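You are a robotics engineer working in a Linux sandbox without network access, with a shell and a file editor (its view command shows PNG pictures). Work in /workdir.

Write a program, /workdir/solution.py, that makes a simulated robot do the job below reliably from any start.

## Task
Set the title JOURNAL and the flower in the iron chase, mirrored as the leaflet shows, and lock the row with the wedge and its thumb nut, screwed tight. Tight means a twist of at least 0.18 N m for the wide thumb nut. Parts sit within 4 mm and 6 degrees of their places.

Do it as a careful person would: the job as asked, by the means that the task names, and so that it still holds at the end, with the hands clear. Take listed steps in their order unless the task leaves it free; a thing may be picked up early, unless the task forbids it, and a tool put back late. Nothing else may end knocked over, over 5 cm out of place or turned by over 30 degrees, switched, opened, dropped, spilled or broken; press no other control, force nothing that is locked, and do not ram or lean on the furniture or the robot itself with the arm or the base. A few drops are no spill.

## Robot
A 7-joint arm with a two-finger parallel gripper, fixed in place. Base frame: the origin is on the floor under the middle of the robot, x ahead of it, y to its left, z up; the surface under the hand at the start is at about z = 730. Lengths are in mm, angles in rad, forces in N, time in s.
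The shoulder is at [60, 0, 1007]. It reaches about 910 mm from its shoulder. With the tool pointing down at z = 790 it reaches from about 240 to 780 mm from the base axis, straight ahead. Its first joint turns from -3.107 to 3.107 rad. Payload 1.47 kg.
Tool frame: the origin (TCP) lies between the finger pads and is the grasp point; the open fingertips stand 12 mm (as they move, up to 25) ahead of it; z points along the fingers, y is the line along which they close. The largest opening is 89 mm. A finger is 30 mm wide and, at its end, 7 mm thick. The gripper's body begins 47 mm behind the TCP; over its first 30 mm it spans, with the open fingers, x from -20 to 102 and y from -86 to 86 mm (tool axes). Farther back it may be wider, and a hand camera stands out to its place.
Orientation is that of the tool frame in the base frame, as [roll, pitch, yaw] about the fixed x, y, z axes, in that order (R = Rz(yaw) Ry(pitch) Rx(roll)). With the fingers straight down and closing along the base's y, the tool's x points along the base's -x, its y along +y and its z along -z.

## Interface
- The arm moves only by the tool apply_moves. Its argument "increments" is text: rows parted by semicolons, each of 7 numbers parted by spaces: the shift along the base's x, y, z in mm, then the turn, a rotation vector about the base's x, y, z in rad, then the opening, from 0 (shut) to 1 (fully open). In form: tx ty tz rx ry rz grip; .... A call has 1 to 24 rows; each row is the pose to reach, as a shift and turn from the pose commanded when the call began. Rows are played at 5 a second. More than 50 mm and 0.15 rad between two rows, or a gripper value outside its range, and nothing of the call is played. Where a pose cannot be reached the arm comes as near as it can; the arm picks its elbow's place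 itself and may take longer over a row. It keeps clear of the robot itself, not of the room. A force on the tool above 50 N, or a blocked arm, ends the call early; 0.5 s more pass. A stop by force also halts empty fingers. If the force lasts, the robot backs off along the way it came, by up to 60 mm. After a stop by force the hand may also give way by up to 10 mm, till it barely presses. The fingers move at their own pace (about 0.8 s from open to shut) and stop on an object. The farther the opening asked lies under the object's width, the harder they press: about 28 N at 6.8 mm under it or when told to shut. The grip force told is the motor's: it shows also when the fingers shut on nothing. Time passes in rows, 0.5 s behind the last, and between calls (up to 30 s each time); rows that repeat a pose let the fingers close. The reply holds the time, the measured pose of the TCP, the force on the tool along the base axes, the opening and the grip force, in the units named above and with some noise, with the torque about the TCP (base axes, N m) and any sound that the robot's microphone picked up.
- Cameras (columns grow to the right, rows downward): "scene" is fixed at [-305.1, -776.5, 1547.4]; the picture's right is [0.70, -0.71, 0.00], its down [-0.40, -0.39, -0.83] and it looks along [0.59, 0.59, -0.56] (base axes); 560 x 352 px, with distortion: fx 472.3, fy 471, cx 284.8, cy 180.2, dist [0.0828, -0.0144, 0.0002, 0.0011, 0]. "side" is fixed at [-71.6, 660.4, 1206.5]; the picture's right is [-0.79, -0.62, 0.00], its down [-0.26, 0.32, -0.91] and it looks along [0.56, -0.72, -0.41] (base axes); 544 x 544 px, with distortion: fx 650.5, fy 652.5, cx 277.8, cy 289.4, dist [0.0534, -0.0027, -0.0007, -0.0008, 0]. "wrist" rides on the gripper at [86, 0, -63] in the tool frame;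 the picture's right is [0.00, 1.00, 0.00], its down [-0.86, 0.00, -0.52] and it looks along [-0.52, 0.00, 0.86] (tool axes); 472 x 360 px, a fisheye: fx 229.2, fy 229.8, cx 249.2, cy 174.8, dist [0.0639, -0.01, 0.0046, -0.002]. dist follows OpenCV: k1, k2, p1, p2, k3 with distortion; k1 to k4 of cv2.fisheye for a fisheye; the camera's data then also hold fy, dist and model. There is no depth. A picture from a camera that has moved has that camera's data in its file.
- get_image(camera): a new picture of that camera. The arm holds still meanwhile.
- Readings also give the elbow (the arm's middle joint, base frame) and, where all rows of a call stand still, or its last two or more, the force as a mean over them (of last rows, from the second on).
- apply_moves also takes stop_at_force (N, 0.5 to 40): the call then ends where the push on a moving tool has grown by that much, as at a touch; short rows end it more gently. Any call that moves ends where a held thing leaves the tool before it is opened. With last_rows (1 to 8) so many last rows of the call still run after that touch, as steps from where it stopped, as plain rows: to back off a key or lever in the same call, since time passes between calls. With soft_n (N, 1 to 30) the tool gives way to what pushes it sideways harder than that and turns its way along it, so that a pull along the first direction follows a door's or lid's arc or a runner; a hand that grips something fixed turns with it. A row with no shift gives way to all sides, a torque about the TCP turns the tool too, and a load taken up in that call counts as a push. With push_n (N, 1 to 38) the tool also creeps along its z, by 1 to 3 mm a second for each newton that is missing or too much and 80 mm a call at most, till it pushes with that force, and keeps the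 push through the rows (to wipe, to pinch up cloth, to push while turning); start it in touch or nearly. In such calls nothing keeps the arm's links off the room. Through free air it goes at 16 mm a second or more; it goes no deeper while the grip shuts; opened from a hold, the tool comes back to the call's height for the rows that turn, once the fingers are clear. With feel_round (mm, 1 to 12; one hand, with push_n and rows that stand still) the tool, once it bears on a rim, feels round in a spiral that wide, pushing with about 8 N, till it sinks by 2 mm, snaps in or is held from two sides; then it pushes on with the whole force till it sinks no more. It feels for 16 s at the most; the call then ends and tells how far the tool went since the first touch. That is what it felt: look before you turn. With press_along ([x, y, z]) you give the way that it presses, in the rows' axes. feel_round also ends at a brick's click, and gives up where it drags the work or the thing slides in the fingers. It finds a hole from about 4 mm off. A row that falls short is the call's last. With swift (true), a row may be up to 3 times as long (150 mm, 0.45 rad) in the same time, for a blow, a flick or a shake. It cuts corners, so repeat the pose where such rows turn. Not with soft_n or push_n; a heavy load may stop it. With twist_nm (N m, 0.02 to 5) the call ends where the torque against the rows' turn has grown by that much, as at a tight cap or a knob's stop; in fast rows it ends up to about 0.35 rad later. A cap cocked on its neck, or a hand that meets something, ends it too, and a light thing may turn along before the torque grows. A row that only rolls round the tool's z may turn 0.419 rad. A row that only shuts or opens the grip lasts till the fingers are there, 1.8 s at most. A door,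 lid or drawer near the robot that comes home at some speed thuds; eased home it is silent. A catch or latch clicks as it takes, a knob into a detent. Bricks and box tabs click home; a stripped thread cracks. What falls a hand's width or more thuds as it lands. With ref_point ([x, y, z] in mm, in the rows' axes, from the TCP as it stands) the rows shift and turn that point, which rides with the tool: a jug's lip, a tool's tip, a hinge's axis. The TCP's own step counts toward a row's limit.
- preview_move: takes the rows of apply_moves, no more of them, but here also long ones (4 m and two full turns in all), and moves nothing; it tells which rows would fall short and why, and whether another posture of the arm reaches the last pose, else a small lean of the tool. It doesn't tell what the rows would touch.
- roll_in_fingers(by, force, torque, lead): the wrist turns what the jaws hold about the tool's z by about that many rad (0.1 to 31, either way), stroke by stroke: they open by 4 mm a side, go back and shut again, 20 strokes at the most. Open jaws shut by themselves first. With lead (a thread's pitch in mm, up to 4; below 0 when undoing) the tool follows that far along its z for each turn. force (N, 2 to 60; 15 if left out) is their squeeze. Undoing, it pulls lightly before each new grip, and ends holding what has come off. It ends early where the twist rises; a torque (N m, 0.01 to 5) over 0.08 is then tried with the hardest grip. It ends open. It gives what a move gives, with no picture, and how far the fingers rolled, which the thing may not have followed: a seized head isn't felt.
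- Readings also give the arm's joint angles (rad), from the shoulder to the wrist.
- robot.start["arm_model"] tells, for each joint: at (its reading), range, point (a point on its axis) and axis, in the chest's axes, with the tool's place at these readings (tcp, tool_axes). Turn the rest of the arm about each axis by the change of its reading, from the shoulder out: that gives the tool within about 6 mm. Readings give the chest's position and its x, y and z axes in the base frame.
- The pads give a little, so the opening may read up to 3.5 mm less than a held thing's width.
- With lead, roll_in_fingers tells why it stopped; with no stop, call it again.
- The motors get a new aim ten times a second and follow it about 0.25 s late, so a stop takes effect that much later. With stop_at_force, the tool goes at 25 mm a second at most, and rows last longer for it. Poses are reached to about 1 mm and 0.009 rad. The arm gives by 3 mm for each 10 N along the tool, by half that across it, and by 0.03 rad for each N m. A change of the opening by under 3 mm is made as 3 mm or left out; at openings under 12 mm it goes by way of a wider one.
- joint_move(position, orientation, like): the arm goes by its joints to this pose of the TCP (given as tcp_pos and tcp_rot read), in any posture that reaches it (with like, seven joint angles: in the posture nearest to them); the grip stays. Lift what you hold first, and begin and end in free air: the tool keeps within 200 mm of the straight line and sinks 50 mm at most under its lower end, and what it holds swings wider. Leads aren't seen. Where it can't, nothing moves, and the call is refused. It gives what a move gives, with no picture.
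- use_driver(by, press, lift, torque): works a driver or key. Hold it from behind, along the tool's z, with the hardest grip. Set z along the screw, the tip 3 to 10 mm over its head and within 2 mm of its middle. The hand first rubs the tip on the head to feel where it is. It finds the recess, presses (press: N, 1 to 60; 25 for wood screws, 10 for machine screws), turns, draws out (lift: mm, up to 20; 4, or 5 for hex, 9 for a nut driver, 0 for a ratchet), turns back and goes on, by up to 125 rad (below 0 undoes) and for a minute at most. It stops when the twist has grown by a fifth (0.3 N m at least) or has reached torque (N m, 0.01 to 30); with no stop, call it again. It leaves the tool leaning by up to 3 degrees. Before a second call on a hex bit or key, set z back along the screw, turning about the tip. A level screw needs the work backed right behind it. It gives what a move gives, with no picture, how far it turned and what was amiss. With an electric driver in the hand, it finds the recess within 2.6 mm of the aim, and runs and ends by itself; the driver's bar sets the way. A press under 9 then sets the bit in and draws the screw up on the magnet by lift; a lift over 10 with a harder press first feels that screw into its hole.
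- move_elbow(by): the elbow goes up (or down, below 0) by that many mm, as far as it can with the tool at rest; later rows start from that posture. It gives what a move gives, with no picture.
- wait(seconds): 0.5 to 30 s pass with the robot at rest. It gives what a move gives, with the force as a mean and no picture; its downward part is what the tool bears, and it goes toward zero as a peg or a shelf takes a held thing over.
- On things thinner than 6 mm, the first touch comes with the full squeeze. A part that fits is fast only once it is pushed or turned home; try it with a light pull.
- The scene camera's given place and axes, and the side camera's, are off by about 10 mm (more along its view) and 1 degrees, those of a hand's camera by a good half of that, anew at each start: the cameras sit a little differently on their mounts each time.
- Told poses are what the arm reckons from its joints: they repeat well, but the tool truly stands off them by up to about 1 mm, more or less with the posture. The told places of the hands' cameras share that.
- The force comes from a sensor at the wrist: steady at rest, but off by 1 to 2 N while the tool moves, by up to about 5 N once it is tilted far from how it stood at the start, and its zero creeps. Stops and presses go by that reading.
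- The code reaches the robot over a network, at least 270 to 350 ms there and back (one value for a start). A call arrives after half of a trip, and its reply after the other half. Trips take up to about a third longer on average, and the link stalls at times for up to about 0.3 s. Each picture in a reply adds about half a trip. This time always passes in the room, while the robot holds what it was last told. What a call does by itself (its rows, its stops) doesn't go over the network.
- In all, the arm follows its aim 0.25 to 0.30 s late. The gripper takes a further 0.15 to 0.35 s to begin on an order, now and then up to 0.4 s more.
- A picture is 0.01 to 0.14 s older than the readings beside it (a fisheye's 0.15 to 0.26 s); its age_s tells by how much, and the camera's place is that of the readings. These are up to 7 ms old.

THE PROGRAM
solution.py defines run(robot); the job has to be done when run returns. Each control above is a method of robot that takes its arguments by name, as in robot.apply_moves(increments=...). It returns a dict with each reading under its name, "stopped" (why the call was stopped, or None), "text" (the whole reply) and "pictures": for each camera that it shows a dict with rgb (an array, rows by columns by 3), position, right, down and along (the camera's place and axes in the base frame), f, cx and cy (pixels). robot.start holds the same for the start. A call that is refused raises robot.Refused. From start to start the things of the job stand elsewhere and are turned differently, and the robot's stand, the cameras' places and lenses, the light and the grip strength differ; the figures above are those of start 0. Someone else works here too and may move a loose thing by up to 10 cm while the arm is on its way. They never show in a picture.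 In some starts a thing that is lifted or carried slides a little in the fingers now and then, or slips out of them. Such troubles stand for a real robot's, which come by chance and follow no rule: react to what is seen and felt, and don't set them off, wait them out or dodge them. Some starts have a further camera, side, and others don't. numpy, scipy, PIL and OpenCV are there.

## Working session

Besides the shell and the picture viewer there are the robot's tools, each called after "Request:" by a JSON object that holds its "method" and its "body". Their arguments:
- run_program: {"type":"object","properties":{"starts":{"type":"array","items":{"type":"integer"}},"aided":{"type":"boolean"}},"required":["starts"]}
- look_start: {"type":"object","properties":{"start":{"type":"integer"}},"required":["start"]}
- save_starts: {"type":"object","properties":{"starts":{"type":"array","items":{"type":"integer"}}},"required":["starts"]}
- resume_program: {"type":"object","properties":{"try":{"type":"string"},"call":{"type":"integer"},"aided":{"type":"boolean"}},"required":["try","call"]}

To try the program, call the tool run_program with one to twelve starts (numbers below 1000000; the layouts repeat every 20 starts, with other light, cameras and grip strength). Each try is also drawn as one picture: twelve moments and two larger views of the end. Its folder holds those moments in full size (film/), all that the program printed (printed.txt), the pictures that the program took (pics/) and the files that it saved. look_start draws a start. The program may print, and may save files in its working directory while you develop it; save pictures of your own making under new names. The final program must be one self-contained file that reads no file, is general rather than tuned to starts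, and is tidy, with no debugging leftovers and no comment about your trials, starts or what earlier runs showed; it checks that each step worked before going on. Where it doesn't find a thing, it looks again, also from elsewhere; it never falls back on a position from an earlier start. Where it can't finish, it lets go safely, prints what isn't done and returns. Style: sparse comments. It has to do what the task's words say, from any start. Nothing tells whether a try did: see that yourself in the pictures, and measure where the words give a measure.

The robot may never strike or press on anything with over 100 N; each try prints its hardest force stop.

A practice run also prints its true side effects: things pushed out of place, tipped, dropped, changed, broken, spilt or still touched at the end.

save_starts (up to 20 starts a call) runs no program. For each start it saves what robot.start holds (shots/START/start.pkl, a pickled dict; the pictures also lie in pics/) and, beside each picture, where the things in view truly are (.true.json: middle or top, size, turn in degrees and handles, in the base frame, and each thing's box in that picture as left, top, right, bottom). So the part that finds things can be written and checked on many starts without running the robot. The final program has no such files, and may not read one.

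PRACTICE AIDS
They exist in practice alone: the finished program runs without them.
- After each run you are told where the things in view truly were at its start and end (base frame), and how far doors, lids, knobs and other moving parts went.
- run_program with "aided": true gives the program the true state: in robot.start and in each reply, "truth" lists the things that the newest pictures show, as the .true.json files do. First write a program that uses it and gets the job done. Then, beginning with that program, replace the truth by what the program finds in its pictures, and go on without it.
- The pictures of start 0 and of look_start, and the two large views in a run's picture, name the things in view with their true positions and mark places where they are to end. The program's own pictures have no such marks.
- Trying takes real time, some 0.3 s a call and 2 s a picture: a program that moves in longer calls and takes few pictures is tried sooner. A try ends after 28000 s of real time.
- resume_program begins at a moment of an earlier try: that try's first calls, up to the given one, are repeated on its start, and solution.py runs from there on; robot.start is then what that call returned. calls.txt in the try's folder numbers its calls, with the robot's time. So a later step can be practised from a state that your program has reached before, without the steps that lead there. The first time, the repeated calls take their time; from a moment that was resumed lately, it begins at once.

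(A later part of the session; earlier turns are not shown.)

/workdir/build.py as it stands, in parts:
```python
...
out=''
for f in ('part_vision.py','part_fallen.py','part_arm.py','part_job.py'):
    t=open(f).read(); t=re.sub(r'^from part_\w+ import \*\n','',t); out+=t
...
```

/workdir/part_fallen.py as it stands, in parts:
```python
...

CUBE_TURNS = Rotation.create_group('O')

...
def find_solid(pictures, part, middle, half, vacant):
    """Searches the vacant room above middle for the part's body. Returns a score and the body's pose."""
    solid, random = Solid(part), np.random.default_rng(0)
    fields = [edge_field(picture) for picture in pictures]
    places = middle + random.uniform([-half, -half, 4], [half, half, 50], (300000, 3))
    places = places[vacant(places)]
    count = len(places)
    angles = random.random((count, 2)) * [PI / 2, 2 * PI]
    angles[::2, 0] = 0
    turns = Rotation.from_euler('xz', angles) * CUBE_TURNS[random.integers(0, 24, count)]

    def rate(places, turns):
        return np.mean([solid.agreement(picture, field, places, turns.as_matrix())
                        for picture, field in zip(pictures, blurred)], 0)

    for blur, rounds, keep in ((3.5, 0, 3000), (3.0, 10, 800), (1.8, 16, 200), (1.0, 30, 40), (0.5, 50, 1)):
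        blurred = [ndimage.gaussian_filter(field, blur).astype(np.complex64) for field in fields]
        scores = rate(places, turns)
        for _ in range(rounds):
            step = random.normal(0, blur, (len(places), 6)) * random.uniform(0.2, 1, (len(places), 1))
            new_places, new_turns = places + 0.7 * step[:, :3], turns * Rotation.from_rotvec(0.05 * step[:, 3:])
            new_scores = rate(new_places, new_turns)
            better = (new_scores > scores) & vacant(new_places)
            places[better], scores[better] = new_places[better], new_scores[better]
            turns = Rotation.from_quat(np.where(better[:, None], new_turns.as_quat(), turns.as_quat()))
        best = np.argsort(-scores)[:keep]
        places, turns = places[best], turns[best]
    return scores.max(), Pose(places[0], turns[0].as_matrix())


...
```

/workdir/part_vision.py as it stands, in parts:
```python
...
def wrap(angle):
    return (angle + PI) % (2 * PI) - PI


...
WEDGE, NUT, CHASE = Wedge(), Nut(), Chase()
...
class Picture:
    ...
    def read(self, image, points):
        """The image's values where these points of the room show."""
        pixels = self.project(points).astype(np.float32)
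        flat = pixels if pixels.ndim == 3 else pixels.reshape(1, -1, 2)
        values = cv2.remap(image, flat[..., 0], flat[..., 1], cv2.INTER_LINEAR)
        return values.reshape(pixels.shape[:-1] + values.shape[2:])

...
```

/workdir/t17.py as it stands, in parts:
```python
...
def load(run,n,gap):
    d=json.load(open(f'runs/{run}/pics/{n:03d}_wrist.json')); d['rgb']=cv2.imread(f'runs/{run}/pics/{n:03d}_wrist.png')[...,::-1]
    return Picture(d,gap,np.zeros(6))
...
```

```bash
cd /workdir; cat part_vision.py
```

```text
"""Sets JOURNAL and the flower in the iron chase and locks the row with the wedge and its thumb nut."""
from itertools import combinations, combinations_with_replacement, product

import cv2
import numpy as np
from scipy import ndimage
from scipy.optimize import least_squares
from scipy.spatial.transform import Rotation

PI = np.pi
ROW = ['J', 'O', 'U', 'R', 'N', 'A', 'L', 'flower']

# Heights above the table, and places along the chase (its x points to the closed end), in mm.
TRAY_FLOOR, CHASE_FLOOR, LOW_WALL, HIGH_WALL, STUD_TOP, NUT_TOP = 4.0, 10.0, 14.0, 22.0, 29.0, 32.0
CLOSED_END, STUD_X = 124.3, -105.2
BODY = 30.0


# ---------------------------------------------------------------- geometry

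def wrap(angle):
    return (angle + PI) % (2 * PI) - PI


def unit(v):
    return v / (np.linalg.norm(v, axis=-1, keepdims=True) + 1e-12)


def direction(angle):
    return np.array([np.cos(angle), np.sin(angle), 0.0])


def turn(vector):
    return Rotation.from_rotvec(vector).as_matrix()


class Pose:
    def __init__(self, p=(0, 0, 0), R=np.eye(3)):
        self.p, self.R = np.array(p, float), R

    def __call__(self, points):
        return np.asarray(points, float) @ self.R.T + self.p

    def __matmul__(self, other):
        return Pose(self(other.p), self.R @ other.R)

    def inverse(self):
        return Pose(-self.p @ self.R, self.R.T)

    def nudged(self, step):
        return self @ Pose(step[:3], turn(step[3:]))

    def shifted(self, by):
        return Pose(self.p + by, self.R)

    def at_height(self, z):
        return Pose([*self.p[:2], z], self.R)

    @property
    def yaw(self):
        return np.arctan2(self.R[1, 0], self.R[0, 0])


def level(x, y, z, yaw):
    return Pose([x, y, z], turn([0, 0, yaw]))


def hits(origins, rays, boxes, nearest=0.0, farthest=np.inf):
    """Which rays meet one of the boxes (rows of x0, x1, y0, y1, z0, z1)?"""
    rays = np.where(abs(rays) < 1e-9, 1e-9, rays)[..., None, :]
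    origins = origins[..., None, :]
    a, b = (boxes[:, 0::2] - origins) / rays, (boxes[:, 1::2] - origins) / rays
    enter, leave = np.minimum(a, b).max(-1), np.maximum(a, b).min(-1)
    return ((leave > enter) & (leave > nearest) & (enter < farthest)).any(-1)


def fingertip(gap):
    """How far the fingertips stand ahead of the TCP at this opening."""
    return float(np.interp(gap, [0, 14, 30, 40, 50, 70, 89], [24.4, 25.4, 25.2, 24.2, 23.0, 19.0, 12.4]))


# ---------------------------------------------------------------- shapes of the parts

def circle(radius, count):
    normals = np.array([direction(a) for a in np.arange(count) * 2 * PI / count])
    return radius * normals, np.cross([0, 0, 1], normals), normals


def line(a, b, normal, step):
    a, b = np.array(a, float), np.array(b, float)
    count = max(2, int(np.linalg.norm(b - a) / step))
    points = a + (np.arange(count)[:, None] + 1) / (count + 1) * (b - a)
    return points, np.tile(unit(b - a), (count, 1)), np.tile(unit(np.array(normal, float)), (count, 1))


def join(edges):
    return tuple(np.vstack(part) for part in zip(*edges))


def silhouette(boxes, eye, step):
    """Points, tangents and outward normals of the boxes' level edges that stand out against the background."""
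    edges = []
    for x0, x1, y0, y1, z0, z1 in boxes:
        for z, up in ((z0, -1), (z1, 1)):
            edges += [line((x0, y, z), (x1, y, z), (0, out, up), step) for y, out in ((y0, -1), (y1, 1))]
            edges += [line((x, y0, z), (x, y1, z), (out, 0, up), step) for x, out in ((x0, -1), (x1, 1))]
    points, tangents, normals = join(edges)
    across = unit(np.cross(tangents, points - eye))
    across *= np.sign((across * normals).sum(1))[:, None]
    keep = np.ones(len(points), bool)
    for margin in (0.05, 2.0):
        keep &= ~hits(eye, points + margin * across - eye, boxes)
    return points[keep], tangents[keep], across[keep]


def arc(x, y, radius, start, end):
    return [(x + radius * np.cos(a), y + radius * np.sin(a)) for a in np.radians(np.linspace(start, end, 13))]


class Block:
    """A type block. Its origin is the middle of the face; y is up in the mirrored glyph."""
    height = 22.0
    grip_point, touch_point = (0, 0, -7.5), (0, 0, 1)

    def __init__(self, name, width, strokes, pen=2.15, symmetric=False):
        self.name, self.width, self.symmetric = name, width, symmetric
        self.channel = 'petal' if name == 'flower' else 'wood'
        self.boxes = np.array([[-width / 2, width / 2, -BODY / 2, BODY / 2, -self.height, 0]])
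        x, y = np.meshgrid(np.arange(-80, 81) * 0.2, np.arange(-80, 81) * 0.2)
        grid = np.stack([x, y], -1)
        self.clear = np.full(x.shape, np.inf)
        for stroke in map(np.array, strokes):
            for a, b in zip(stroke, stroke[1:]):
                t = np.clip((grid - a) @ (b - a) / ((b - a) @ (b - a) + 1e-9), 0, 1)
                self.clear = np.minimum(self.clear, np.linalg.norm(grid - a - t[..., None] * (b - a), axis=-1) - pen)
        contours, _ = cv2.findContours((self.clear < 0).astype(np.uint8), cv2.RETR_LIST, cv2.CHAIN_APPROX_NONE)
        j, i = np.vstack(contours)[::5, 0].T
        dy, dx = np.gradient(ndimage.gaussian_filter(self.clear, 2), 0.2)
        normals = np.stack([dx[i, j], dy[i, j], 0 * i], 1)
        smooth = np.linalg.norm(normals, axis=1) > 0.93
        normals = unit(normals)
        points = np.stack([x[i, j], y[i, j], 0 * i], 1) - self.clear[i, j][:, None] * normals
        self.outline = points[smooth], np.cross([0, 0, 1], normals[smooth]), normals[smooth]

    def edges(self, eye):
        """The glyph stands 1 mm proud: its foot shows on the near side, its top on the far side."""
        points, tangents, normals = self.outline
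        far = (normals * (eye - points)).sum(1) < 0
        return points + np.outer(far, [0, 0, 1]), tangents, normals

    def face(self, blur=0.9):
        """Points 1 mm apart on the face, and how much bare wood shows at each."""
        columns = int(self.width - 1.6) // 2
        x, y = np.meshgrid(np.arange(-columns, columns + 1.0), np.arange(-14, 15.0))
        bare = ndimage.gaussian_filter((self.clear > 0).astype(np.float32), blur / 0.2)
        return np.stack([x, y, 0 * x + 0.5], -1), bare[(80 + 5 * y).astype(int), (80 + 5 * x).astype(int)]


class Wedge:
    """Its origin is the top of the hole; x points to the end that meets the row."""
    name, height, width, channel, symmetric = 'wedge', 12.0, 61.0, 'colour', False
    grip_point, touch_point, slant = (12, 0, -6.5), (23, 0, 0), 6.0
    boxes = np.array([[-18.5, 42.5, -15, 15, -12, 0]])
    top = np.array([[x, y, 0] for x in range(-16, 41, 4) for y in range(-12, 13, 4) if np.hypot(x, y) > 6])

    def edges(self, eye):
        return join([silhouette(self.boxes, eye, 2.5), circle(3.5, 28)])


class Nut:
    """Its origin is the top of the hole."""
    name, height, width, channel, symmetric = 'nut', 10.0, 25.6, 'colour', True
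    grip_point, touch_point = (0, 0, -7.5), (0, 0, 0)
    boxes = np.array([[-12.8, 12.8, -12.8, 12.8, -10, 0]])
    top = circle(8, 24)[0]

    def edges(self, eye):
        points, tangents, normals = circle(12.4, 48)
        far = normals @ unit(eye) < 0.1
        return join([(points[far], tangents[far], normals[far]), circle(3.3, 28)])


class Chase:
    """Its origin is on the table under its middle."""
    name, channel = 'chase', 'wood'
    boxes = np.array([[-61.9, 136, -36, 36, 4, HIGH_WALL], [-124.3, -61.9, -36, 36, 4, LOW_WALL],
                      [-136, -124.3, -36, 36, 4, 18]])
    relief = np.array([[-136, 136, -36, 36, 0, CHASE_FLOOR], [CLOSED_END, 136, -36, 36, 0, HIGH_WALL], boxes[2],
                       [-61.9, 136, 15.3, 36, 0, HIGH_WALL], [-61.9, 136, -36, -15.3, 0, HIGH_WALL],
                       [-136, -61.9, 15.3, 36, 0, LOW_WALL], [-136, -61.9, -36, -15.3, 0, LOW_WALL],
                       [STUD_X - 3, STUD_X + 3, -3, 3, 0, STUD_TOP]])

    def edges(self, eye):
        """The outline, without the middle of a far end, which the parts may hide."""
        edges = silhouette(self.boxes, eye, 3.0)
        x, y, _ = edges[0].T
        hidden = (abs(y) < 22) & (x * (x - eye[0]) > 0)
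        return tuple(values[~hidden] for values in edges)


CAP = 10.85
BLOCKS = {block.name: block for block in (
    Block('J', 16.8, [[(-4.45, CAP)] + arc(0, -6.4, 4.45, 180, 360) + [(4.45, -5.9)]]),
    Block('O', 24.0, [arc(0, 2.8, 8.05, 0, 180) + arc(0, -2.8, 8.05, 180, 360) + [(8.05, 2.8)]], symmetric=True),
    Block('U', 22.7, [[(-7.45, CAP)] + arc(0, -3.4, 7.45, 180, 360) + [(7.45, CAP)]]),
    Block('R', 21.7, [[(6.9, -CAP), (6.9, CAP)] + arc(-1.3, 5.45, 5.4, 90, 270) + [(6.9, 0.05)],
                      [(0.3, 0), (-6.9, -CAP)]]),
    Block('N', 25.0, [[(-8.7, CAP), (-8.7, -CAP), (8.7, CAP), (8.7, -CAP)]], symmetric=True),
    Block('A', 26.4, [[(-9.3, -CAP), (0, CAP), (9.3, -CAP)], [(-6.5, -4.3), (6.5, -4.3)]]),
    Block('L', 19.2, [[(5.65, CAP), (5.65, -CAP), (-5.65, -CAP)]]),
    Block('flower', 28.0, [[petal, petal] for petal in ((6.9, 0), (-6.9, 0), (0, 6.9), (0, -6.9))], 4.7, True),
    Block('E', 20.4, [[(-6.1, CAP), (6.1, CAP), (6.1, -CAP), (-6.1, -CAP)], [(6.1, 0), (-3.7, 0)]]),
    Block('T', 18.0, [[(-5.1, CAP), (5.1, CAP)], [(0, CAP), (0, -CAP)]]),
    Block('K', 26.7, [[(9.5, CAP), (9.5, -CAP)], [(-9.5, CAP), (9.5, -2)], [(2.5, 2.5), (-9.5, -CAP)]]))}
WEDGE, NUT, CHASE = Wedge(), Nut(), Chase()


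# ---------------------------------------------------------------- the hand camera

MOUNT = Pose([86, 0, -63], Rotation.from_matrix([[0, -0.856, -0.517], [1, 0, 0], [0, -0.517, 0.856]]).as_matrix())
TONES = {'wood': np.float32([0.5, 1.0, -0.8]), 'petal': np.float32([-0.3, 1.0, 0.0])}


class Picture:
    def __init__(self, data, gap, correction):
        self.data, self.gap = data, gap
        axes = np.array([data['right'], data['down'], data['along']]).T
        self.told = Pose(data['position'], Rotation.from_matrix(axes).as_matrix())
        self.tool = self.told @ MOUNT.inverse()
        self.correct(correction)
        self.rgb = np.asarray(data['rgb'], np.float32)
        soft = cv2.GaussianBlur(self.rgb, (0, 0), 0.6)
        self.channels = {name: (soft @ tone)[..., None] for name, tone in TONES.items()}
        self.channels['colour'] = np.log(soft + 15)
        self.usable = self._usable()

    def correct(self, correction):
        self.camera = self.told.nudged(correction)
        self.eye = self.camera.p

    def _usable(self):
        """The pixels inside the lens's circle that the gripper leaves free."""
        height, width = self.rgb.shape[:2]
        pixels = np.stack(np.meshgrid(np.arange(width), np.arange(height)), -1)
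        rays = self.rays(pixels[::2, ::2])
        inner, tip = self.gap / 2, fingertip(self.gap)
        boxes = [[-45, 45, -90, 90, -200, -42]]
        for y0, y1 in ((inner - 0.5, inner + 13), (-inner - 13, -inner + 0.5)):
            boxes += [[-17, 17, y0, y1, -60, tip + 1.5]]
        for y0, y1 in ((inner - 6, 100), (-100, -inner + 6)):
            boxes += [[-22, 22, y0, y1, -100, tip - 45]]
        free = ~hits(self.tool.inverse()(self.eye), rays @ self.tool.R, np.array(boxes))
        free &= rays @ self.camera.R[:, 2] > np.cos(0.98)
        free = cv2.resize(free.astype(np.uint8), (width, height), interpolation=cv2.INTER_NEAREST)
        return cv2.erode(free, np.ones((5, 5), np.uint8), borderValue=0).astype(np.float32)

    def cover(self, part, pose):
        """Counts the pixels of a held part as hidden."""
        x0, x1 = part.boxes[0, :2]
        hull = [[x, y, z] for x in (x0 - 2, x1 + 2) for y in (-16.5, 16.5) for z in (2, -part.height - 3)]
        cv2.fillConvexPoly(self.usable, cv2.convexHull(np.round(self.project(pose(hull))).astype(np.int32)), 0)

    def _stretch(self, angle):
        k, q = self.data['dist'], angle * angle
        return 1 + q * (k[0] + q * (k[1] + q * (k[2] + q * k[3])))

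    def project(self, points):
        d, v = self.data, (np.asarray(points, float) - self.eye) @ self.camera.R
        radius = np.hypot(v[..., 0], v[..., 1]) + 1e-9
        angle = np.minimum(np.arctan2(radius, v[..., 2]), 1.5)
        scale = angle * self._stretch(angle) / radius
        return np.stack([d['f'] * scale * v[..., 0] + d['cx'], d['fy'] * scale * v[..., 1] + d['cy']], -1)

    def rays(self, pixels):
        d = self.data
        a, b = (pixels[..., 0] - d['cx']) / d['f'], (pixels[..., 1] - d['cy']) / d['fy']
        angle = radius = np.hypot(a, b) + 1e-9
        for _ in range(6):
            angle = radius / self._stretch(angle)
        return np.stack([a / radius * np.sin(angle), b / radius * np.sin(angle), np.cos(angle)], -1) @ self.camera.R.T

    def read(self, image, points):
        """The image's values where these points of the room show."""
        pixels = self.project(points).astype(np.float32)
        flat = pixels if pixels.ndim == 3 else pixels.reshape(1, -1, 2)
        values = cv2.remap(image, flat[..., 0], flat[..., 1], cv2.INTER_LINEAR)
        return values.reshape(pixels.shape[:-1] + values.shape[2:])

    def shows(self, points):
        return self.read(self.usable, points) > 0.99


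def plane(pose, half_x, half_y, step):
    """A grid of points in the pose's xy plane."""
    nx, ny = int(half_x / step), int(half_y / step)
    x, y = np.meshgrid(np.arange(-nx, nx + 1) * step, np.arange(-ny, ny + 1) * step)
    return pose(np.stack([x, y, 0 * x], -1))


def find_edges(picture, part, pose, reach):
    """Looks for the part's edges within reach (px) of where the pose puts them."""
    points, tangents, normals = part.edges(pose.inverse()(picture.eye))
    seen = picture.shows(pose(points))
    points, tangents, normals = points[seen], tangents[seen], normals[seen]
    pixels = picture.project(pose(points))
    along = unit(picture.project(pose(points + 0.1 * tangents)) - pixels)
    out = along[:, ::-1] * [1, -1]
    out *= np.sign(((picture.project(pose(points + 0.1 * normals)) - pixels) * out).sum(1))[:, None]
    offsets = np.arange(-reach - 1, reach + 1.01, 0.25)
    spots = (pixels[:, None, None] + offsets[:, None, None] * out[:, None, None]
             + np.array([-0.8, 0, 0.8])[:, None] * along[:, None, None])
    image = picture.channels[part.channel]
    profile = np.stack([ndimage.map_coordinates(layer, [spots[..., 1], spots[..., 0]], order=1, mode='nearest').mean(2)
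                        for layer in image.transpose(2, 0, 1)], -1)
    slope = profile[:, 6:] - profile[:, :-6]
    slope = slope[..., 0] if part.channel in TONES else np.linalg.norm(slope, axis=-1)
    slope = ndimage.gaussian_filter1d(slope, 1.5, axis=1, mode='nearest')
    peak = slope.argmax(1)
    inner = np.clip(peak, 1, slope.shape[1] - 2)
    before, top, after = (slope[np.arange(len(peak)), inner + k] for k in (-1, 0, 1))
    offset = offsets[inner + 3] + 0.125 * (before - after) / np.minimum(before - 2 * top + after, -1e-9)
    found = (peak == inner) & (top > (2.5 if part.channel in TONES else 0.03))
    return points, pixels + np.clip(offset, -reach - 1, reach + 1)[:, None] * out, out, found


def fit(picture, part, pose, reaches=(3, 2, 1.5), freedom=(10, 10, 0, 0, 0, 0.2)):
    """Fits the pose to the edges. Returns it, and the share of edge points that agree."""
    freedom = np.array(freedom, float)
    state = np.zeros(6)
    for reach in reaches:
        points, targets, out, found = find_edges(picture, part, pose.nudged(state * freedom), reach)
        if found.sum() < 12:
            return pose, 0.0
        errors = [((picture.project(pose.nudged((state + step) * freedom)(points)) - targets) * out).sum(1)
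                  for step in np.vstack([np.zeros(6), 1e-3 * np.eye(6)])]
        error, slopes = errors[0], (np.array(errors[1:]) - errors[0]).T / 1e-3
        for scale in (0.6, 0.35, 0.25, 0.25):
            weight = found / (1 + (error / (scale * reach)) ** 2)
            normal = slopes.T @ (weight[:, None] * slopes) + np.eye(6)
            step = -np.linalg.solve(normal, slopes.T @ (weight * error) + state)
            state, error = state + step, error + slopes @ step
    return pose.nudged(state * freedom), float(np.mean(found & (abs(error) < 0.8)))


def peaks(score, least, spacing, most):
    rows, columns = np.nonzero((score == ndimage.maximum_filter(score, spacing)) & (score > least))
    return sorted(zip(rows, columns), key=lambda place: -score[place])[:most]


def likeness(picture, block, pose):
    """How well the picture shows this block's face at this pose, from 0 to 1."""
    points, bare = block.face(max(0.6, np.linalg.norm(pose.p - picture.eye) / 220))
    points = pose(points)
    seen = picture.shows(points)
    if seen.mean() < 0.8:
        return 0.0
    values, bare = picture.read(picture.channels[block.channel], points)[seen], bare[seen]
    if bare.min() > 0.3:
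        return 0.0
    colours = picture.read(picture.rgb, points)[seen]
    wood, ink = (np.median(colours[where], 0) + 1 for where in (bare > 0.7, bare <= 0.3))
    redness = ink[0] / ink[1] * wood[1] / wood[0]
    if (redness > 1.35) != (block.name == 'flower') or not 0.85 < wood[0] / wood[1] < 1.6 or values.std() < 2:
        return 0.0
    tone = TONES[block.channel]
    flaws = [wood[2] / wood[1] - 0.9, (ink @ tone) / max(wood @ tone, 1) - 0.68, 0.85 - redness]
    return float(np.corrcoef(values, bare)[0, 1] - np.maximum(flaws, 0).sum())


def find_blocks(picture, middle, half, blocks, yaws):
    """Searches a square around middle (at the height of the faces). Returns (likeness, block, pose), best first."""
    guesses = []
    faces = [(block, block.face(1.1)[1]) for block in blocks]
    for yaw in yaws:
        points = plane(level(*middle, yaw), half + 15, half + 15, 1.0)
        seen = picture.shows(points) & (unit(points - picture.eye)[..., 2] < -0.5)
        seen = cv2.blur(seen.astype(np.float32), (17, 25)) > 0.85
        grain = (2 * (np.indices(seen.shape).sum(0) % 2)).astype(np.float32)
        images = {channel: picture.read(picture.channels[channel], points) + grain for channel in TONES}
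        for block, face in faces:
            rows, columns = face.shape[0] // 2, face.shape[1] // 2
            inside = np.s_[rows:-rows, columns:-columns]
            score = cv2.matchTemplate(images[block.channel], face, cv2.TM_CCOEFF_NORMED) * seen[inside]
            if score.max() > 0.55:
                guesses += [(score[place], block, level(*points[inside][place], yaw))
                            for place in peaks(score, 0.55, 9, 3)]
    results, tried = [], []
    for _, block, pose in sorted(guesses, key=lambda guess: -guess[0]):
        near = [other for other, place in tried if np.linalg.norm(place - pose.p) < 12]
        if block in near or len(near) > 2 or len(tried) > 60:
            continue
        tried.append((block, pose.p))
        pose, share = fit(picture, block, pose)
        if share > 0.6:
            results.append((likeness(picture, block, pose), block, pose))
    kept = []
    for result in sorted(results, key=lambda result: -result[0]):
        if result[0] > 0.72 and all(np.linalg.norm(result[2].p - other[2].p) > 15 for other in kept):
            kept.append(result)
    return kept


def dark_holes(picture, middle, half):
    points = plane(level(*middle, 0), half + 10, half + 10, 0.7)
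    image = np.log(picture.read(picture.rgb.max(2), points) + 8)
    image = cv2.GaussianBlur(image, (0, 0), 1.8)
    around = np.min([np.roll(image, np.round(10 * direction(a)[:2]).astype(int), (0, 1))
                     for a in np.arange(10) * PI / 5], 0)
    seen = cv2.erode(picture.shows(points).astype(np.uint8), np.ones((15, 15), np.uint8), borderValue=0)
    return [points[place] for place in peaks((around - image) * seen, 0.12, 9, 12)]


def find_holed(picture, part, middle, half, yaws):
    """Searches for the wedge or the nut by its hole. Returns the pose, or None."""
    best, best_score = None, 1.05
    for hole in dark_holes(picture, middle, half):
        ring = picture.read(picture.rgb, hole + circle(7.5, 16)[0])
        red, green, blue = np.median(ring, 0) + 1
        brass = blue < 0.52 * green and green < 1.1 * red or min(red, green) > 215
        if brass != (part is NUT) or green > 1.12 * red:
            continue
        poses = [level(*hole, yaw) for yaw in (yaws if part is WEDGE else yaws[:1])]
        pose, share = fit(picture, part, max(poses, key=lambda pose: edge_contrast(picture, part, pose)))
        mottle = np.ptp(np.percentile(picture.read(picture.channels['colour'], pose(part.top)).mean(1), (10, 90)))
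        score = share + 2 * edge_contrast(picture, part, pose) - mottle / 2
        if score > best_score:
            best, best_score = pose, score
    return best


def edge_contrast(picture, part, pose):
    points, _, normals = part.edges(pose.inverse()(picture.eye))
    inside, outside = (picture.read(picture.channels['colour'], pose(points + k * normals)) for k in (-2, 2))
    return np.minimum(np.linalg.norm(inside - outside, axis=1), 0.4) @ picture.shows(pose(points)) / len(points)


def find_chase(pictures, middle, half):
    """Searches for an iron frame of the chase's size. Returns the score and a pose, which may be end for end."""
    step = 2.5
    points = plane(level(*middle, 0), half + 150, half + 150, step)
    iron, steepest = np.zeros(points.shape[:2], np.float32), np.full(points.shape[:2], 0.45)
    for picture in pictures:
        rgb = picture.read(picture.rgb, points)
        warmth = (rgb[..., :2].max(-1) - rgb[..., 2]) / (rgb.sum(-1) + 10)
        steep = -unit(points - picture.eye)[..., 2] * picture.shows(points)
        better = steep > steepest
        if better.any():
            cold = np.clip((np.percentile(warmth[steep > 0.45], 70) - warmth - 0.11) / 0.04, -1, 1)
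            iron[better], steepest[better] = cold[better], steep[better]
    best = 0.0, None
    grid = plane(Pose(), 155, 155, step)
    for yaw in np.radians(np.arange(0, 180, 3)):
        x, y = abs(level(0, 0, 0, -yaw)(grid)[..., :2]).transpose(2, 0, 1)
        beyond = np.maximum(x - 136, y - 36)
        kernel = np.zeros(x.shape, np.float32)
        for zone, weight in (((beyond < -2) & (beyond > -16), 0.5), ((beyond > 3) & (y > 39) & (beyond < 14), -0.35),
                             ((beyond > 3) & (y <= 39) & (beyond < 14), -0.15)):
            kernel[zone] = weight / zone.sum()
        score = cv2.filter2D(iron, -1, kernel, borderType=cv2.BORDER_CONSTANT)
        place = np.unravel_index(score.argmax(), score.shape)
        if score[place] > best[0]:
            best = float(score[place]), level(*points[place], yaw)
    return best


def stud_gleam(picture, chase):
    """How much brighter than the iron around it the place of the stud is; None if that is out of view."""
    axis = [[STUD_X, 0, z] for z in np.linspace(CHASE_FLOOR + 4, STUD_TOP, 12)]
    stud, around = (chase(np.vstack([circle(r, 8)[0] + point for r in radii for point in axis]))
                    for radii in ((0.7, 2), (7, 9)))
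    if not picture.shows(stud).all():
        return None
    light = picture.rgb.mean(2)
    return np.percentile(picture.read(light, stud), 90) / (np.percentile(picture.read(light, around), 70) + 3)


def calibrate(sightings, correction, face_z):
    """Finds the camera's true seat on the hand, and the faces' height, from blocks seen in several pictures."""
    pictures = list({id(picture): picture for picture, _, _ in sightings}.values())
    names = sorted({name for _, name, _ in sightings})
    places = [np.median([pose.p[:2] for _, other, pose in sightings if other == name], 0) for name in names]
    pixels = [picture.project(pose([0, 0, 0.5])) for picture, _, pose in sightings]

    def miss(x):
        blocks, play = x[7:7 + 2 * len(names)].reshape(-1, 2), x[7 + 2 * len(names):].reshape(-1, 3)
        for picture in pictures:
            picture.correct(x[:6])
        errors = [picture.project([*blocks[names.index(name)], x[6] + 0.5] + play[pictures.index(picture)]) - pixel
                  for (picture, name, _), pixel in zip(sightings, pixels)]
        return np.concatenate([np.ravel(errors) / 0.2, play.ravel() / 0.25, x[:3] / 10, x[3:6] / 0.02])

    start = np.concatenate([correction, [face_z], *places, np.zeros(3 * len(pictures))])
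    solution = least_squares(miss, start, loss='soft_l1', f_scale=1.5, x_scale='jac')
    solution = least_squares(miss, solution.x, loss='cauchy', f_scale=2.0, x_scale='jac')
    scatter = 0.2 * np.percentile(abs(miss(solution.x)[:2 * len(sightings)]), 85)
    return solution.x[:6], solution.x[6], scatter
```

```bash
cd /workdir; cat part_arm.py; cat t25.py; cat wtest.py; cat mk_test.py; cat dev2.py
```

```text
from part_fallen import *


# ---------------------------------------------------------------- the arm

FULL_OPENING = 89.0
ARM_LENGTH, WRIST_OFFSET, HAND_LENGTH, NEAREST = 636.0, 76.0, 247.0, 255.0


class Setback(Exception):
    """A step has not worked."""


class Stance:
    """A tool pose with the fingers down: the heading is the camera's side, a tilt raises the camera."""

    def __init__(self, p, heading, tilt=0.0):
        self.p, self.heading, self.tilt = np.array(p, float), heading, tilt
        self.pose = Pose(p, turn([0, 0, heading]) @ np.diag([1.0, -1, -1]) @ turn([0, tilt, 0]))

    @staticmethod
    def of(pose, rough_heading):
        heading = np.arctan2(pose.R[0, 1], -pose.R[1, 1])
        return Stance(pose.p, rough_heading + wrap(heading - rough_heading), np.arctan2(pose.R[2, 0], -pose.R[2, 2]))

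    def shifted(self, by):
        return Stance(self.p + by, self.heading, self.tilt)

    def raised(self, by):
        return self.shifted([0, 0, by])

    def at_height(self, z):
        return self.raised(z - self.p[2])

    def turned(self, angle, about):
        return Stance(about + turn([0, 0, angle]) @ (self.p - about), self.heading + angle, self.tilt)

    def toward(self, other, share):
        return Stance(self.p + share * (other.p - self.p), self.heading + share * (other.heading - self.heading),
                      self.tilt + share * (other.tilt - self.tilt))


def azimuth(p):
    return np.arctan2(p[1], p[0])


def distance(a, b):
    return float(np.hypot(a[0] - b[0], a[1] - b[1]))


def in_steps(start, targets, step):
    path = []
    for target in targets:
        swing = np.hypot(target.heading - start.heading, target.tilt - start.tilt)
        count = int(np.ceil(max(np.linalg.norm(target.p - start.p) / step, swing / 0.13) - 1e-3))
        path += [start.toward(target, (k + 1) / count) for k in range(count)]
        start = target
    return path


class Arm:
    def __init__(self, robot):
        self.robot, self.correction, self.bias, self.cramped = robot, np.zeros(6), np.zeros(3), False
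        self.shoulder = np.add(robot.start['chest position'], robot.start['arm_model']['point'][0])
        self.read(robot.start)
        self.aim, self.trust, self.opening = self.stance, 1, self.width

    def read(self, reply):
        self.stopped, self.width = reply.get('stopped'), reply['gripper_width']
        self.force = np.array(reply['wrist_force'])
        pose = Pose(reply['tcp_pos'], Rotation.from_euler('xyz', reply['tcp_rot']).as_matrix())
        self.stance = Stance.of(pose, azimuth(pose.p) - reply['joint angles'][6])

    def call(self, control, **arguments):
        try:
            return getattr(self.robot, control)(**arguments)
        except self.robot.Refused as refusal:
            raise Setback(f'the robot refused: {refusal}')

    def overreach(self, stance):
        axis = stance.pose.R[:, 2]
        wrist = stance.p - HAND_LENGTH * axis - self.shoulder
        return np.hypot(np.linalg.norm(np.cross(wrist, axis)) - WRIST_OFFSET, wrist @ axis) - ARM_LENGTH

    def within_reach(self, stance):
        while self.overreach(stance) > 0:
            stance = stance.shifted(-3 * direction(azimuth(stance.p - self.shoulder)))
        return stance.shifted(max(0, NEAREST - np.hypot(*stance.p[:2])) * direction(azimuth(stance.p)))

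    def play(self, stances, **options):
        """Plays rows, and keeps track of the commanded pose, which the readings show only roughly."""
        rows = []
        for stance in stances:
            spin = Rotation.from_matrix(stance.pose.R @ self.aim.pose.R.T).as_rotvec()
            numbers = [*(stance.p - self.aim.p), *spin, np.clip(self.opening / FULL_OPENING, 0, 1)]
            rows.append(' '.join(f'{number:.4f}' for number in numbers))
        self.read(self.call('apply_moves', increments=';'.join(rows), **options))
        last = stances[-1]
        seen = Stance.of(self.stance.pose, self.stance.heading if self.stopped else last.heading)
        off = np.linalg.norm(seen.p - last.p) + 60 * np.hypot(seen.heading - last.heading, seen.tilt - last.tilt)
        if self.stopped or off > 4:
            self.aim, self.trust = seen, 1
            return False
        self.trust = min(self.trust + 1, 8)
        self.aim = last.toward(seen, 1 / self.trust if np.linalg.norm(self.force) < 3 else 0)
        return True

    def glide(self, *targets, step=40.0, **options):
        """Goes in straight lines. Returns False where the robot stopped short."""
        path = [self.within_reach(stance) for stance in in_steps(self.aim, targets, step) + [targets[-1]]]
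        path = in_steps(self.aim, path, 48) + path[-1:]
        return all(self.play(path[k:k + 24], **options) for k in range(0, len(path), 24))

    def move(self, *targets, step=40.0):
        arrived = self.glide(*targets, step=step)
        if not arrived and not self.stopped and np.linalg.norm(self.aim.p - targets[-1].p) < 12:
            arrived = self.glide(targets[-1])
        if not arrived:
            self.cramped = not self.stopped
            raise Setback(self.stopped or 'the arm fell short')

    def feel(self, target, step=0.8, force=3.5):
        """Creeps to the target. Returns False at a touch."""
        return self.glide(target, step=step, stop_at_force=force)

    def grip(self, opening):
        self.opening = opening
        self.play([self.aim] * 3)

    def roll(self, angle, torque):
        """Screws down. Returns True where the twist rose to the torque."""
        self.read(self.call('roll_in_fingers', by=angle, force=60, torque=torque, lead=1.0))
        self.aim, self.trust, self.opening = self.stance, 1, self.width
        return 'torque asked' in (self.stopped or '')

    def unwind(self, stance):
        """Goes by the joints, into the posture with the elbow up."""
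        bearing, angles = azimuth(stance.p), Rotation.from_matrix(stance.pose.R).as_euler('xyz')
        self.read(self.call('joint_move', position=stance.p.tolist(), orientation=angles.tolist(),
                            like=[bearing, 0, 0, 1.9, 0, 1.2, wrap(bearing - stance.heading)]))
        self.aim, self.trust, self.cramped = self.stance, 1, False

    def look(self):
        picture = Picture(self.call('get_image', camera='wrist')['pictures']['wrist'], self.width, self.correction)
        self.bias = picture.tool.p - self.stance.p
        return picture

    def as_seen(self):
        """The tool's pose in the camera's reckoning, which differs a little from the readings."""
        return self.stance.pose.shifted(self.bias)

    def stance_for(self, pose):
        return Stance.of(pose.shifted(-self.bias), self.aim.heading)
from part_job import *
import pickle,glob
from scipy.optimize import minimize
def sets():
    out=[]
    for run,src in (('027_start25',)*2,('027_start27',)*2,('028_start25',)*2,('028_start27',)*2,('032_start59',)*2,('034_start55','033_start55'),('037_start73','036_start73'),('039_start73','036_start73')):
        try: L=pickle.load(open(f'runs/{run}/log.pkl','rb')); c0=list(pickle.load(open(f'runs/{src}/points.pkl','rb')).values())[-1]['correction']
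        except Exception as e: continue
        k=0
        while k<len(L)-3:
            g=L[k:k+4]
            if all(x['gap']>87 and abs(x['o']['tcp_pos'][2]-818)<4 for x in g) and 'wedge' in g[-1]['truth']:
                t=g[-1]['truth']['wedge']; m=np.mean([x['o']['tcp_pos'] for x in g],0)
                if distance(m,t['centre'])<45: out.append((run,g[-1]['n'],t,[(x['pic'],x['gap'],c0) for x in g]))
                k+=4
            else: k+=1
    return out
if __name__=='__main__':
    S=sets(); pickle.dump(S,open('t25.pkl','wb')); print(len(S),[s[2]['tilt'] for s in S])
    tot=[]
    for run,n,t,g in [s for s in S if s[2]['tilt']==180][:6]+[s for s in S if s[2]['tilt']==0][::4][:4]:
        ps=[Picture(*x) for x in g]; F=[ndimage.gaussian_filter(edge_field(p),0.9).astype(np.complex64) for p in ps]
        base=level(*t['centre'],np.radians(t['yaw']))@Pose(R=turn([np.radians(t['tilt']),0,0])); row=[]
        for s in (0,2,4,5,6,7,8,10):
            WEDGE.slant=s; so=Solid(WEDGE); r=np.random.default_rng(0); pl=np.tile(base.p,(30,1)); tu=Rotation.from_matrix(np.tile(base.R,(30,1,1)))
            f=lambda a,b:np.mean([so.agreement(p,x,a,b.as_matrix()) for p,x in zip(ps,F)],0); sc=f(pl,tu)
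            for _ in range(60):
                st=r.normal(0,1,(30,6))*r.uniform(.1,1,(30,1)); a,b=pl+.7*st[:,:3],tu*Rotation.from_rotvec(.02*st[:,3:]); ns=f(a,b); be=ns>sc
                pl[be],sc[be]=a[be],ns[be]; tu=Rotation.from_quat(np.where(be[:,None],b.as_quat(),tu.as_quat()))
            row.append(sc.max())
        print(run,n,t['tilt'],np.round(row,2))
def run(robot):
    global R
    R = Spy(robot); job = Typesetter(R); arm = job.arm
    R.restore(job, Pose, '036_start73', 'wedge'); hover = job.hover; seated = job.is_seated
    def both(top):
        r = seated(top); dprint('truth', R.th['wedge']['centre'][2], R.th['wedge']['tilt'], 'gauge')
        job.touch(job.chase.at_height(job.table)([place_in_row(FLOWER), 0, 33]), job.chase.yaw + job.flip()); return r
    job.is_seated = both
    try:
        for dyaw in [0, 0.015, -0.015, 0.03, -0.03, 0.008, 0.06, 0]:
            job.hover = lambda place: hover(place @ level(0, 0, 0, dyaw if first.pop() else 0) if first else place); first = [1]
            dprint('== OFFSET', dyaw)
            job.attempt('wedge', job.set_wedge); dprint(R.rel('wedge'), R.th['chase']['centre'], R.th['chase']['yaw'])
            job.attempt('x', lambda: (job.pick_up(WEDGE), job.put_aside()))
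    finally: R.save()
import sys,re,subprocess
subprocess.run(['python3','build.py'])
s=open('solution.py').read()
s=s[:s.rindex('def run(robot):')]+open(sys.argv[1]).read()
open('solution.py','w').write(s); compile(s,'s','exec')
import pickle, numpy as np
np.set_printoptions(precision=2, suppress=True, linewidth=200)
def dprint(*a):
    with open('trace.txt', 'a') as f: print(*a, file=f)
def bprint(*a):
    print(*a); dprint(*a)
class Spy:
    """wraps the robot, keeps truth and a log"""
    def __init__(s, robot):
        s._r = robot; s.points = {}; s.start = robot.start; s.Refused = robot.Refused; s.th = {}; s.log = []; s.n = 0; s.last = robot.start; s._take(robot.start)
    def _take(s, o):
        for t in o.get('truth') or []:
            k = t['name'].replace('letter ', '').replace(' block', '').split()[-1]
            s.th[{'ornament': 'flower'}.get(k, k.upper() if len(k) == 1 else k)] = t
    def __getattr__(s, name):
        f = getattr(s._r, name)
        def call(**kw):
            o = f(**kw); s.n += 1; s._take(o)
            if 'tcp_pos' in o:
                s.last = o
                extra = [l for l in o['text'].split('\n') if 'sound' in l or 'heard' in l or 'left the' in l or 'slip' in l]
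                if extra: s.say('NOTE')
                with open('all.txt', 'a') as out: print(s.n, name, {k: v for k, v in kw.items() if k != 'increments'}, o['clock'], o['tcp_pos'], o['tcp_rot'], 'F', o['wrist_force'], 'T', o['wrist_torque'], 'w', o['gripper_width'], o['gripper_force'], o['joint angles'], o['stopped'] or '', file=out)
            if name == 'get_image':
                s.log.append(dict(n=s.n, pic=list(o['pictures'].values())[0], truth=dict(s.th), gap=s.last['gripper_width'], o={k: v for k, v in s.last.items() if k not in ('pictures', 'truth')}))
            return o
        return call
    def say(s, tag=''):
        o = s.last
        dprint(s.n, tag, 't', o['clock'], 'p', o['tcp_pos'], o['tcp_rot'], 'F', o['wrist_force'], 'T', o['wrist_torque'], 'w', o['gripper_width'], o['gripper_force'], 'j7', o['joint angles'][6], o['stopped'] or '', [l for l in o['text'].split('\n') if not l.startswith(('clock', 'tcp', 'wrist', 'gripper', 'joint', 'elbow', 'chest', 'stopped'))] or '')
    def rel(s, k, ref='chase'):
        t, c = s.th.get(k), s.th.get(ref)
        if not t or not c: return None
        a = np.radians(c['yaw']); d = np.array(t['centre']) - c['centre']
        return np.array([d[0] * np.cos(a) + d[1] * np.sin(a), -d[0] * np.sin(a) + d[1] * np.cos(a), t['centre'][2], t['yaw'] - c['yaw'], t['tilt']])
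    def checkpoint(s, job, name):
        P = lambda p: None if p is None else (p.p, p.R)
        s.points[name] = dict(n=s.n, table=job.table, places={k: P(v) for k, v in job.places.items()}, homes={k: P(v) for k, v in job.homes.items()},
            chase=P(job.chase), rear=job.rear, done=list(job.done), correction=job.arm.correction, bias=getattr(job.arm, 'bias', None))
        dprint('== STEP', name, 'n', s.n)
        pickle.dump(s.points, open('points.pkl', 'wb'))
    def restore(s, job, Pose, run, name):
        d = pickle.load(open(f'/workdir/runs/{run}/points.pkl', 'rb'))[name]
        job.table, job.rear, job.done, job.chase = d['table'], d['rear'], d['done'], Pose(*d['chase'])
        job.places = {k: Pose(*v) for k, v in d['places'].items()}; job.homes = {k: Pose(*v) for k, v in d['homes'].items()}
        job.arm.correction, job.arm.bias = d['correction'], d['bias']
    def save(s): pickle.dump(s.log, open('log.pkl', 'wb'))
```

```bash
cd /workdir; cp part_job.py part_job_v3.py; cp part_fallen.py part_fallen_v3.py; cp part_vision.py part_vision_v3.py
python3 - <<'E'
import re
def sub(f,a,b):
    s=open(f).read(); assert s.count(a)==1,(f,a,s.count(a)); open(f,'w').write(s.replace(a,b))
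sub('part_vision.py',"(12, 0, -6.5), (23, 0, 0), 6.0","(12, 0, -6.5), (23, 0, 0), 4.0")
sub('part_fallen.py',"CUBE_TURNS = Rotation.create_group('O')","CUBE_TURNS, HALF_TURNS = Rotation.create_group('O'), Rotation.create_group('D2')")
sub('part_fallen.py',"""    for blur, rounds, keep in ((3.5, 0, 3000), (3.0, 10, 800), (1.8, 16, 200), (1.0, 30, 40), (0.5, 50, 1)):
""","""    for blur, rounds, keep, copies in ((3.5, 0, 3000, 1), (3.0, 10, 800, 1), (1.8, 16, 200, 1), (1.0, 30, 20, 4),
                                       (0.8, 30, 10, 4), (0.5, 40, 1, 1)):
""")
sub('part_fallen.py',"""        best = np.argsort(-scores)[:keep]
        places, turns = places[best], turns[best]
""","""        best = np.repeat(np.argsort(-scores)[:keep], copies)
        places, turns = places[best], turns[best] * HALF_TURNS[np.arange(len(best)) % copies]
""")
E
python3 -c "
from scipy.spatial.transform import Rotation as R; print(R.create_group('D2').as_rotvec())"
cat > t26.py <<'E'
from part_job import *
import pickle,sys,time
S=pickle.load(open('t25.pkl','rb'))
k=int(sys.argv[1])
for run,n,t,g in S[k::2]:
    ps=[Picture(*x) for x in g]; t0=time.time()
    sc,body=find_solid(ps,WEDGE,np.array([*t['centre'][:2],730.])+[5,-5,0],55,lambda p:p[:,2]>733)
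    print(run,n,'tilt',t['tilt'],'z',t['centre'][2],'| %.2f'%sc,(body.p-t['centre']).round(1),'tilt %.0f'%np.degrees(np.arccos(body.R[2,2])),'dyaw %.0f'%np.degrees(wrap(body.yaw-np.radians(t['yaw']))),'%.1fs'%(time.time()-t0),flush=True)
E
(python3 t26.py 0 > v/o0.txt &) ; python3 t26.py 1 > v/o1.txt; sleep 8; cat v/o0.txt v/o1.txt | sort
```

```text
[[0.00000000e+00 0.00000000e+00 0.00000000e+00]
 [0.00000000e+00 0.00000000e+00 3.14159265e+00]
 [3.14159265e+00 0.00000000e+00 0.00000000e+00]
 [1.92367069e-16 3.14159265e+00 0.00000000e+00]]
028_start27 633 tilt 8 z 748.0 | 0.78 [-1.   0.8 -0.1] tilt 7 dyaw 1 3.8s
028_start27 693 tilt 0 z 746.0 | 0.72 [ 38.4 -48.5   9.4] tilt 3 dyaw 0 4.1s
032_start59 248 tilt 180 z 736.0 | 0.78 [-0.3  1.1  1.2] tilt 179 dyaw 0 3.7s
032_start59 290 tilt 112 z 757.0 | 0.62 [ 51.7 -31.2  -1.6] tilt 3 dyaw 6 3.7s
032_start59 300 tilt 112 z 757.0 | 0.70 [ 52.9 -30.2  -2.5] tilt 5 dyaw 7 3.7s
034_start55 140 tilt 0 z 746.0 | 0.78 [-1.5 -1.3  0.4] tilt 3 dyaw -180 3.6s
034_start55 212 tilt 0 z 746.0 | 0.74 [-0.1  0.   0.8] tilt 2 dyaw 180 3.8s
034_start55 287 tilt 0 z 746.0 | 0.75 [-0.1 -0.1  0.7] tilt 2 dyaw -179 3.6s
034_start55 363 tilt 0 z 746.0 | 0.76 [-0.5 -0.7  0.3] tilt 1 dyaw -180 3.7s
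034_start55 442 tilt 0 z 746.0 | 0.75 [-0.2 -0.1  0. ] tilt 2 dyaw -180 3.9s
034_start55 514 tilt 0 z 746.0 | 0.78 [-0.9 -0.5  0.9] tilt 1 dyaw -180 3.7s
034_start55 588 tilt 0 z 746.0 | 0.74 [-1.2 -0.7  0.8] tilt 0 dyaw -180 4.0s
034_start55 65 tilt 0 z 746.0 | 0.76 [-0.2 -0.6  0.5] tilt 1 dyaw -180 3.4s
037_start73 135 tilt 0 z 746.0 | 0.76 [ 0.5 -0.2  0.2] tilt 1 dyaw 180 3.5s
037_start73 234 tilt 0 z 746.0 | 0.74 [ 0.4 -0.1 -0.1] tilt 0 dyaw -179 4.0s
037_start73 345 tilt 0 z 746.0 | 0.74 [0.5 0.3 0.2] tilt 2 dyaw 180 3.5s
037_start73 416 tilt 0 z 746.0 | 0.76 [-0.3 -0.4 -0.1] tilt 1 dyaw -180 3.7s
037_start73 519 tilt 0 z 746.0 | 0.73 [ 0.3 -0.  -0.1] tilt 1 dyaw 180 3.5s
037_start73 65 tilt 0 z 746.0 | 0.75 [ 0.2 -0.2  0.3] tilt 1 dyaw 180 3.7s
039_start73 1004 tilt 180 z 746.0 | 0.73 [-0.2 -0.3 -0.3] tilt 1 dyaw -180 4.0s
039_start73 116 tilt 0 z 746.0 | 0.71 [ 0.5 -0.6 -0.7] tilt 1 dyaw -0 3.8s
039_start73 206 tilt 0 z 746.0 | 0.76 [-0.6  0.  -0. ] tilt 2 dyaw -179 3.8s
039_start73 289 tilt 7 z 748.0 | 0.77 [ 0.1  0.3 -0.7] tilt 9 dyaw -0 3.3s
039_start73 347 tilt 0 z 746.0 | 0.74 [ 0.6 -0.  -0.2] tilt 1 dyaw 180 3.6s
039_start73 367 tilt 0 z 746.0 | 0.73 [-0.3 -0.7 -0.5] tilt 2 dyaw -180 3.4s
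039_start73 41 tilt 0 z 746.0 | 0.77 [-0.   0.   0.4] tilt 1 dyaw 180 4.2s
039_start73 450 tilt 7 z 748.0 | 0.78 [-0.2 -0.1 -0.9] tilt 9 dyaw 1 4.0s
039_start73 523 tilt 180 z 750.0 | 0.80 [ 0.7 -0.1 -0.5] tilt 179 dyaw 1 3.8s
039_start73 548 tilt 180 z 750.0 | 0.76 [ 0.  -0.   0.1] tilt 180 dyaw 0 3.9s
039_start73 575 tilt 180 z 750.0 | 0.79 [ 0.4 -0.8 -0.3] tilt 180 dyaw 0 3.8s
039_start73 602 tilt 180 z 750.0 | 0.76 [ 0.8 -0.3 -0.1] tilt 179 dyaw -0 3.9s
039_start73 622 tilt 180 z 750.0 | 0.77 [-0.3 -0.9 -0. ] tilt 179 dyaw -0 3.9s
039_start73 644 tilt 180 z 750.0 | 0.79 [ 1.  -0.2 -0.4] tilt 179 dyaw 0 3.4s
039_start73 670 tilt 180 z 750.0 | 0.74 [ 0.1 -0.5 -0.3] tilt 179 dyaw -0 3.6s
039_start73 696 tilt 180 z 750.0 | 0.78 [ 0.3 -0.6 -0.2] tilt 179 dyaw 1 3.3s
039_start73 723 tilt 180 z 750.0 | 0.76 [ 0.1 -0.2 -0.1] tilt 179 dyaw -1 4.1s
039_start73 753 tilt 180 z 750.0 | 0.83 [ 0.4 -0.5  0.4] tilt 179 dyaw 0 3.3s
039_start73 784 tilt 180 z 740.0 | 0.91 [0.6 0.4 0. ] tilt 179 dyaw 0 3.7s
039_start73 873 tilt 180 z 750.0 | 0.78 [-0.2 -1.  -0.7] tilt 179 dyaw 0 3.7s
039_start73 929 tilt 180 z 746.0 | 0.71 [ 0.5 -0.4  0.1] tilt 2 dyaw 179 4.0s
```

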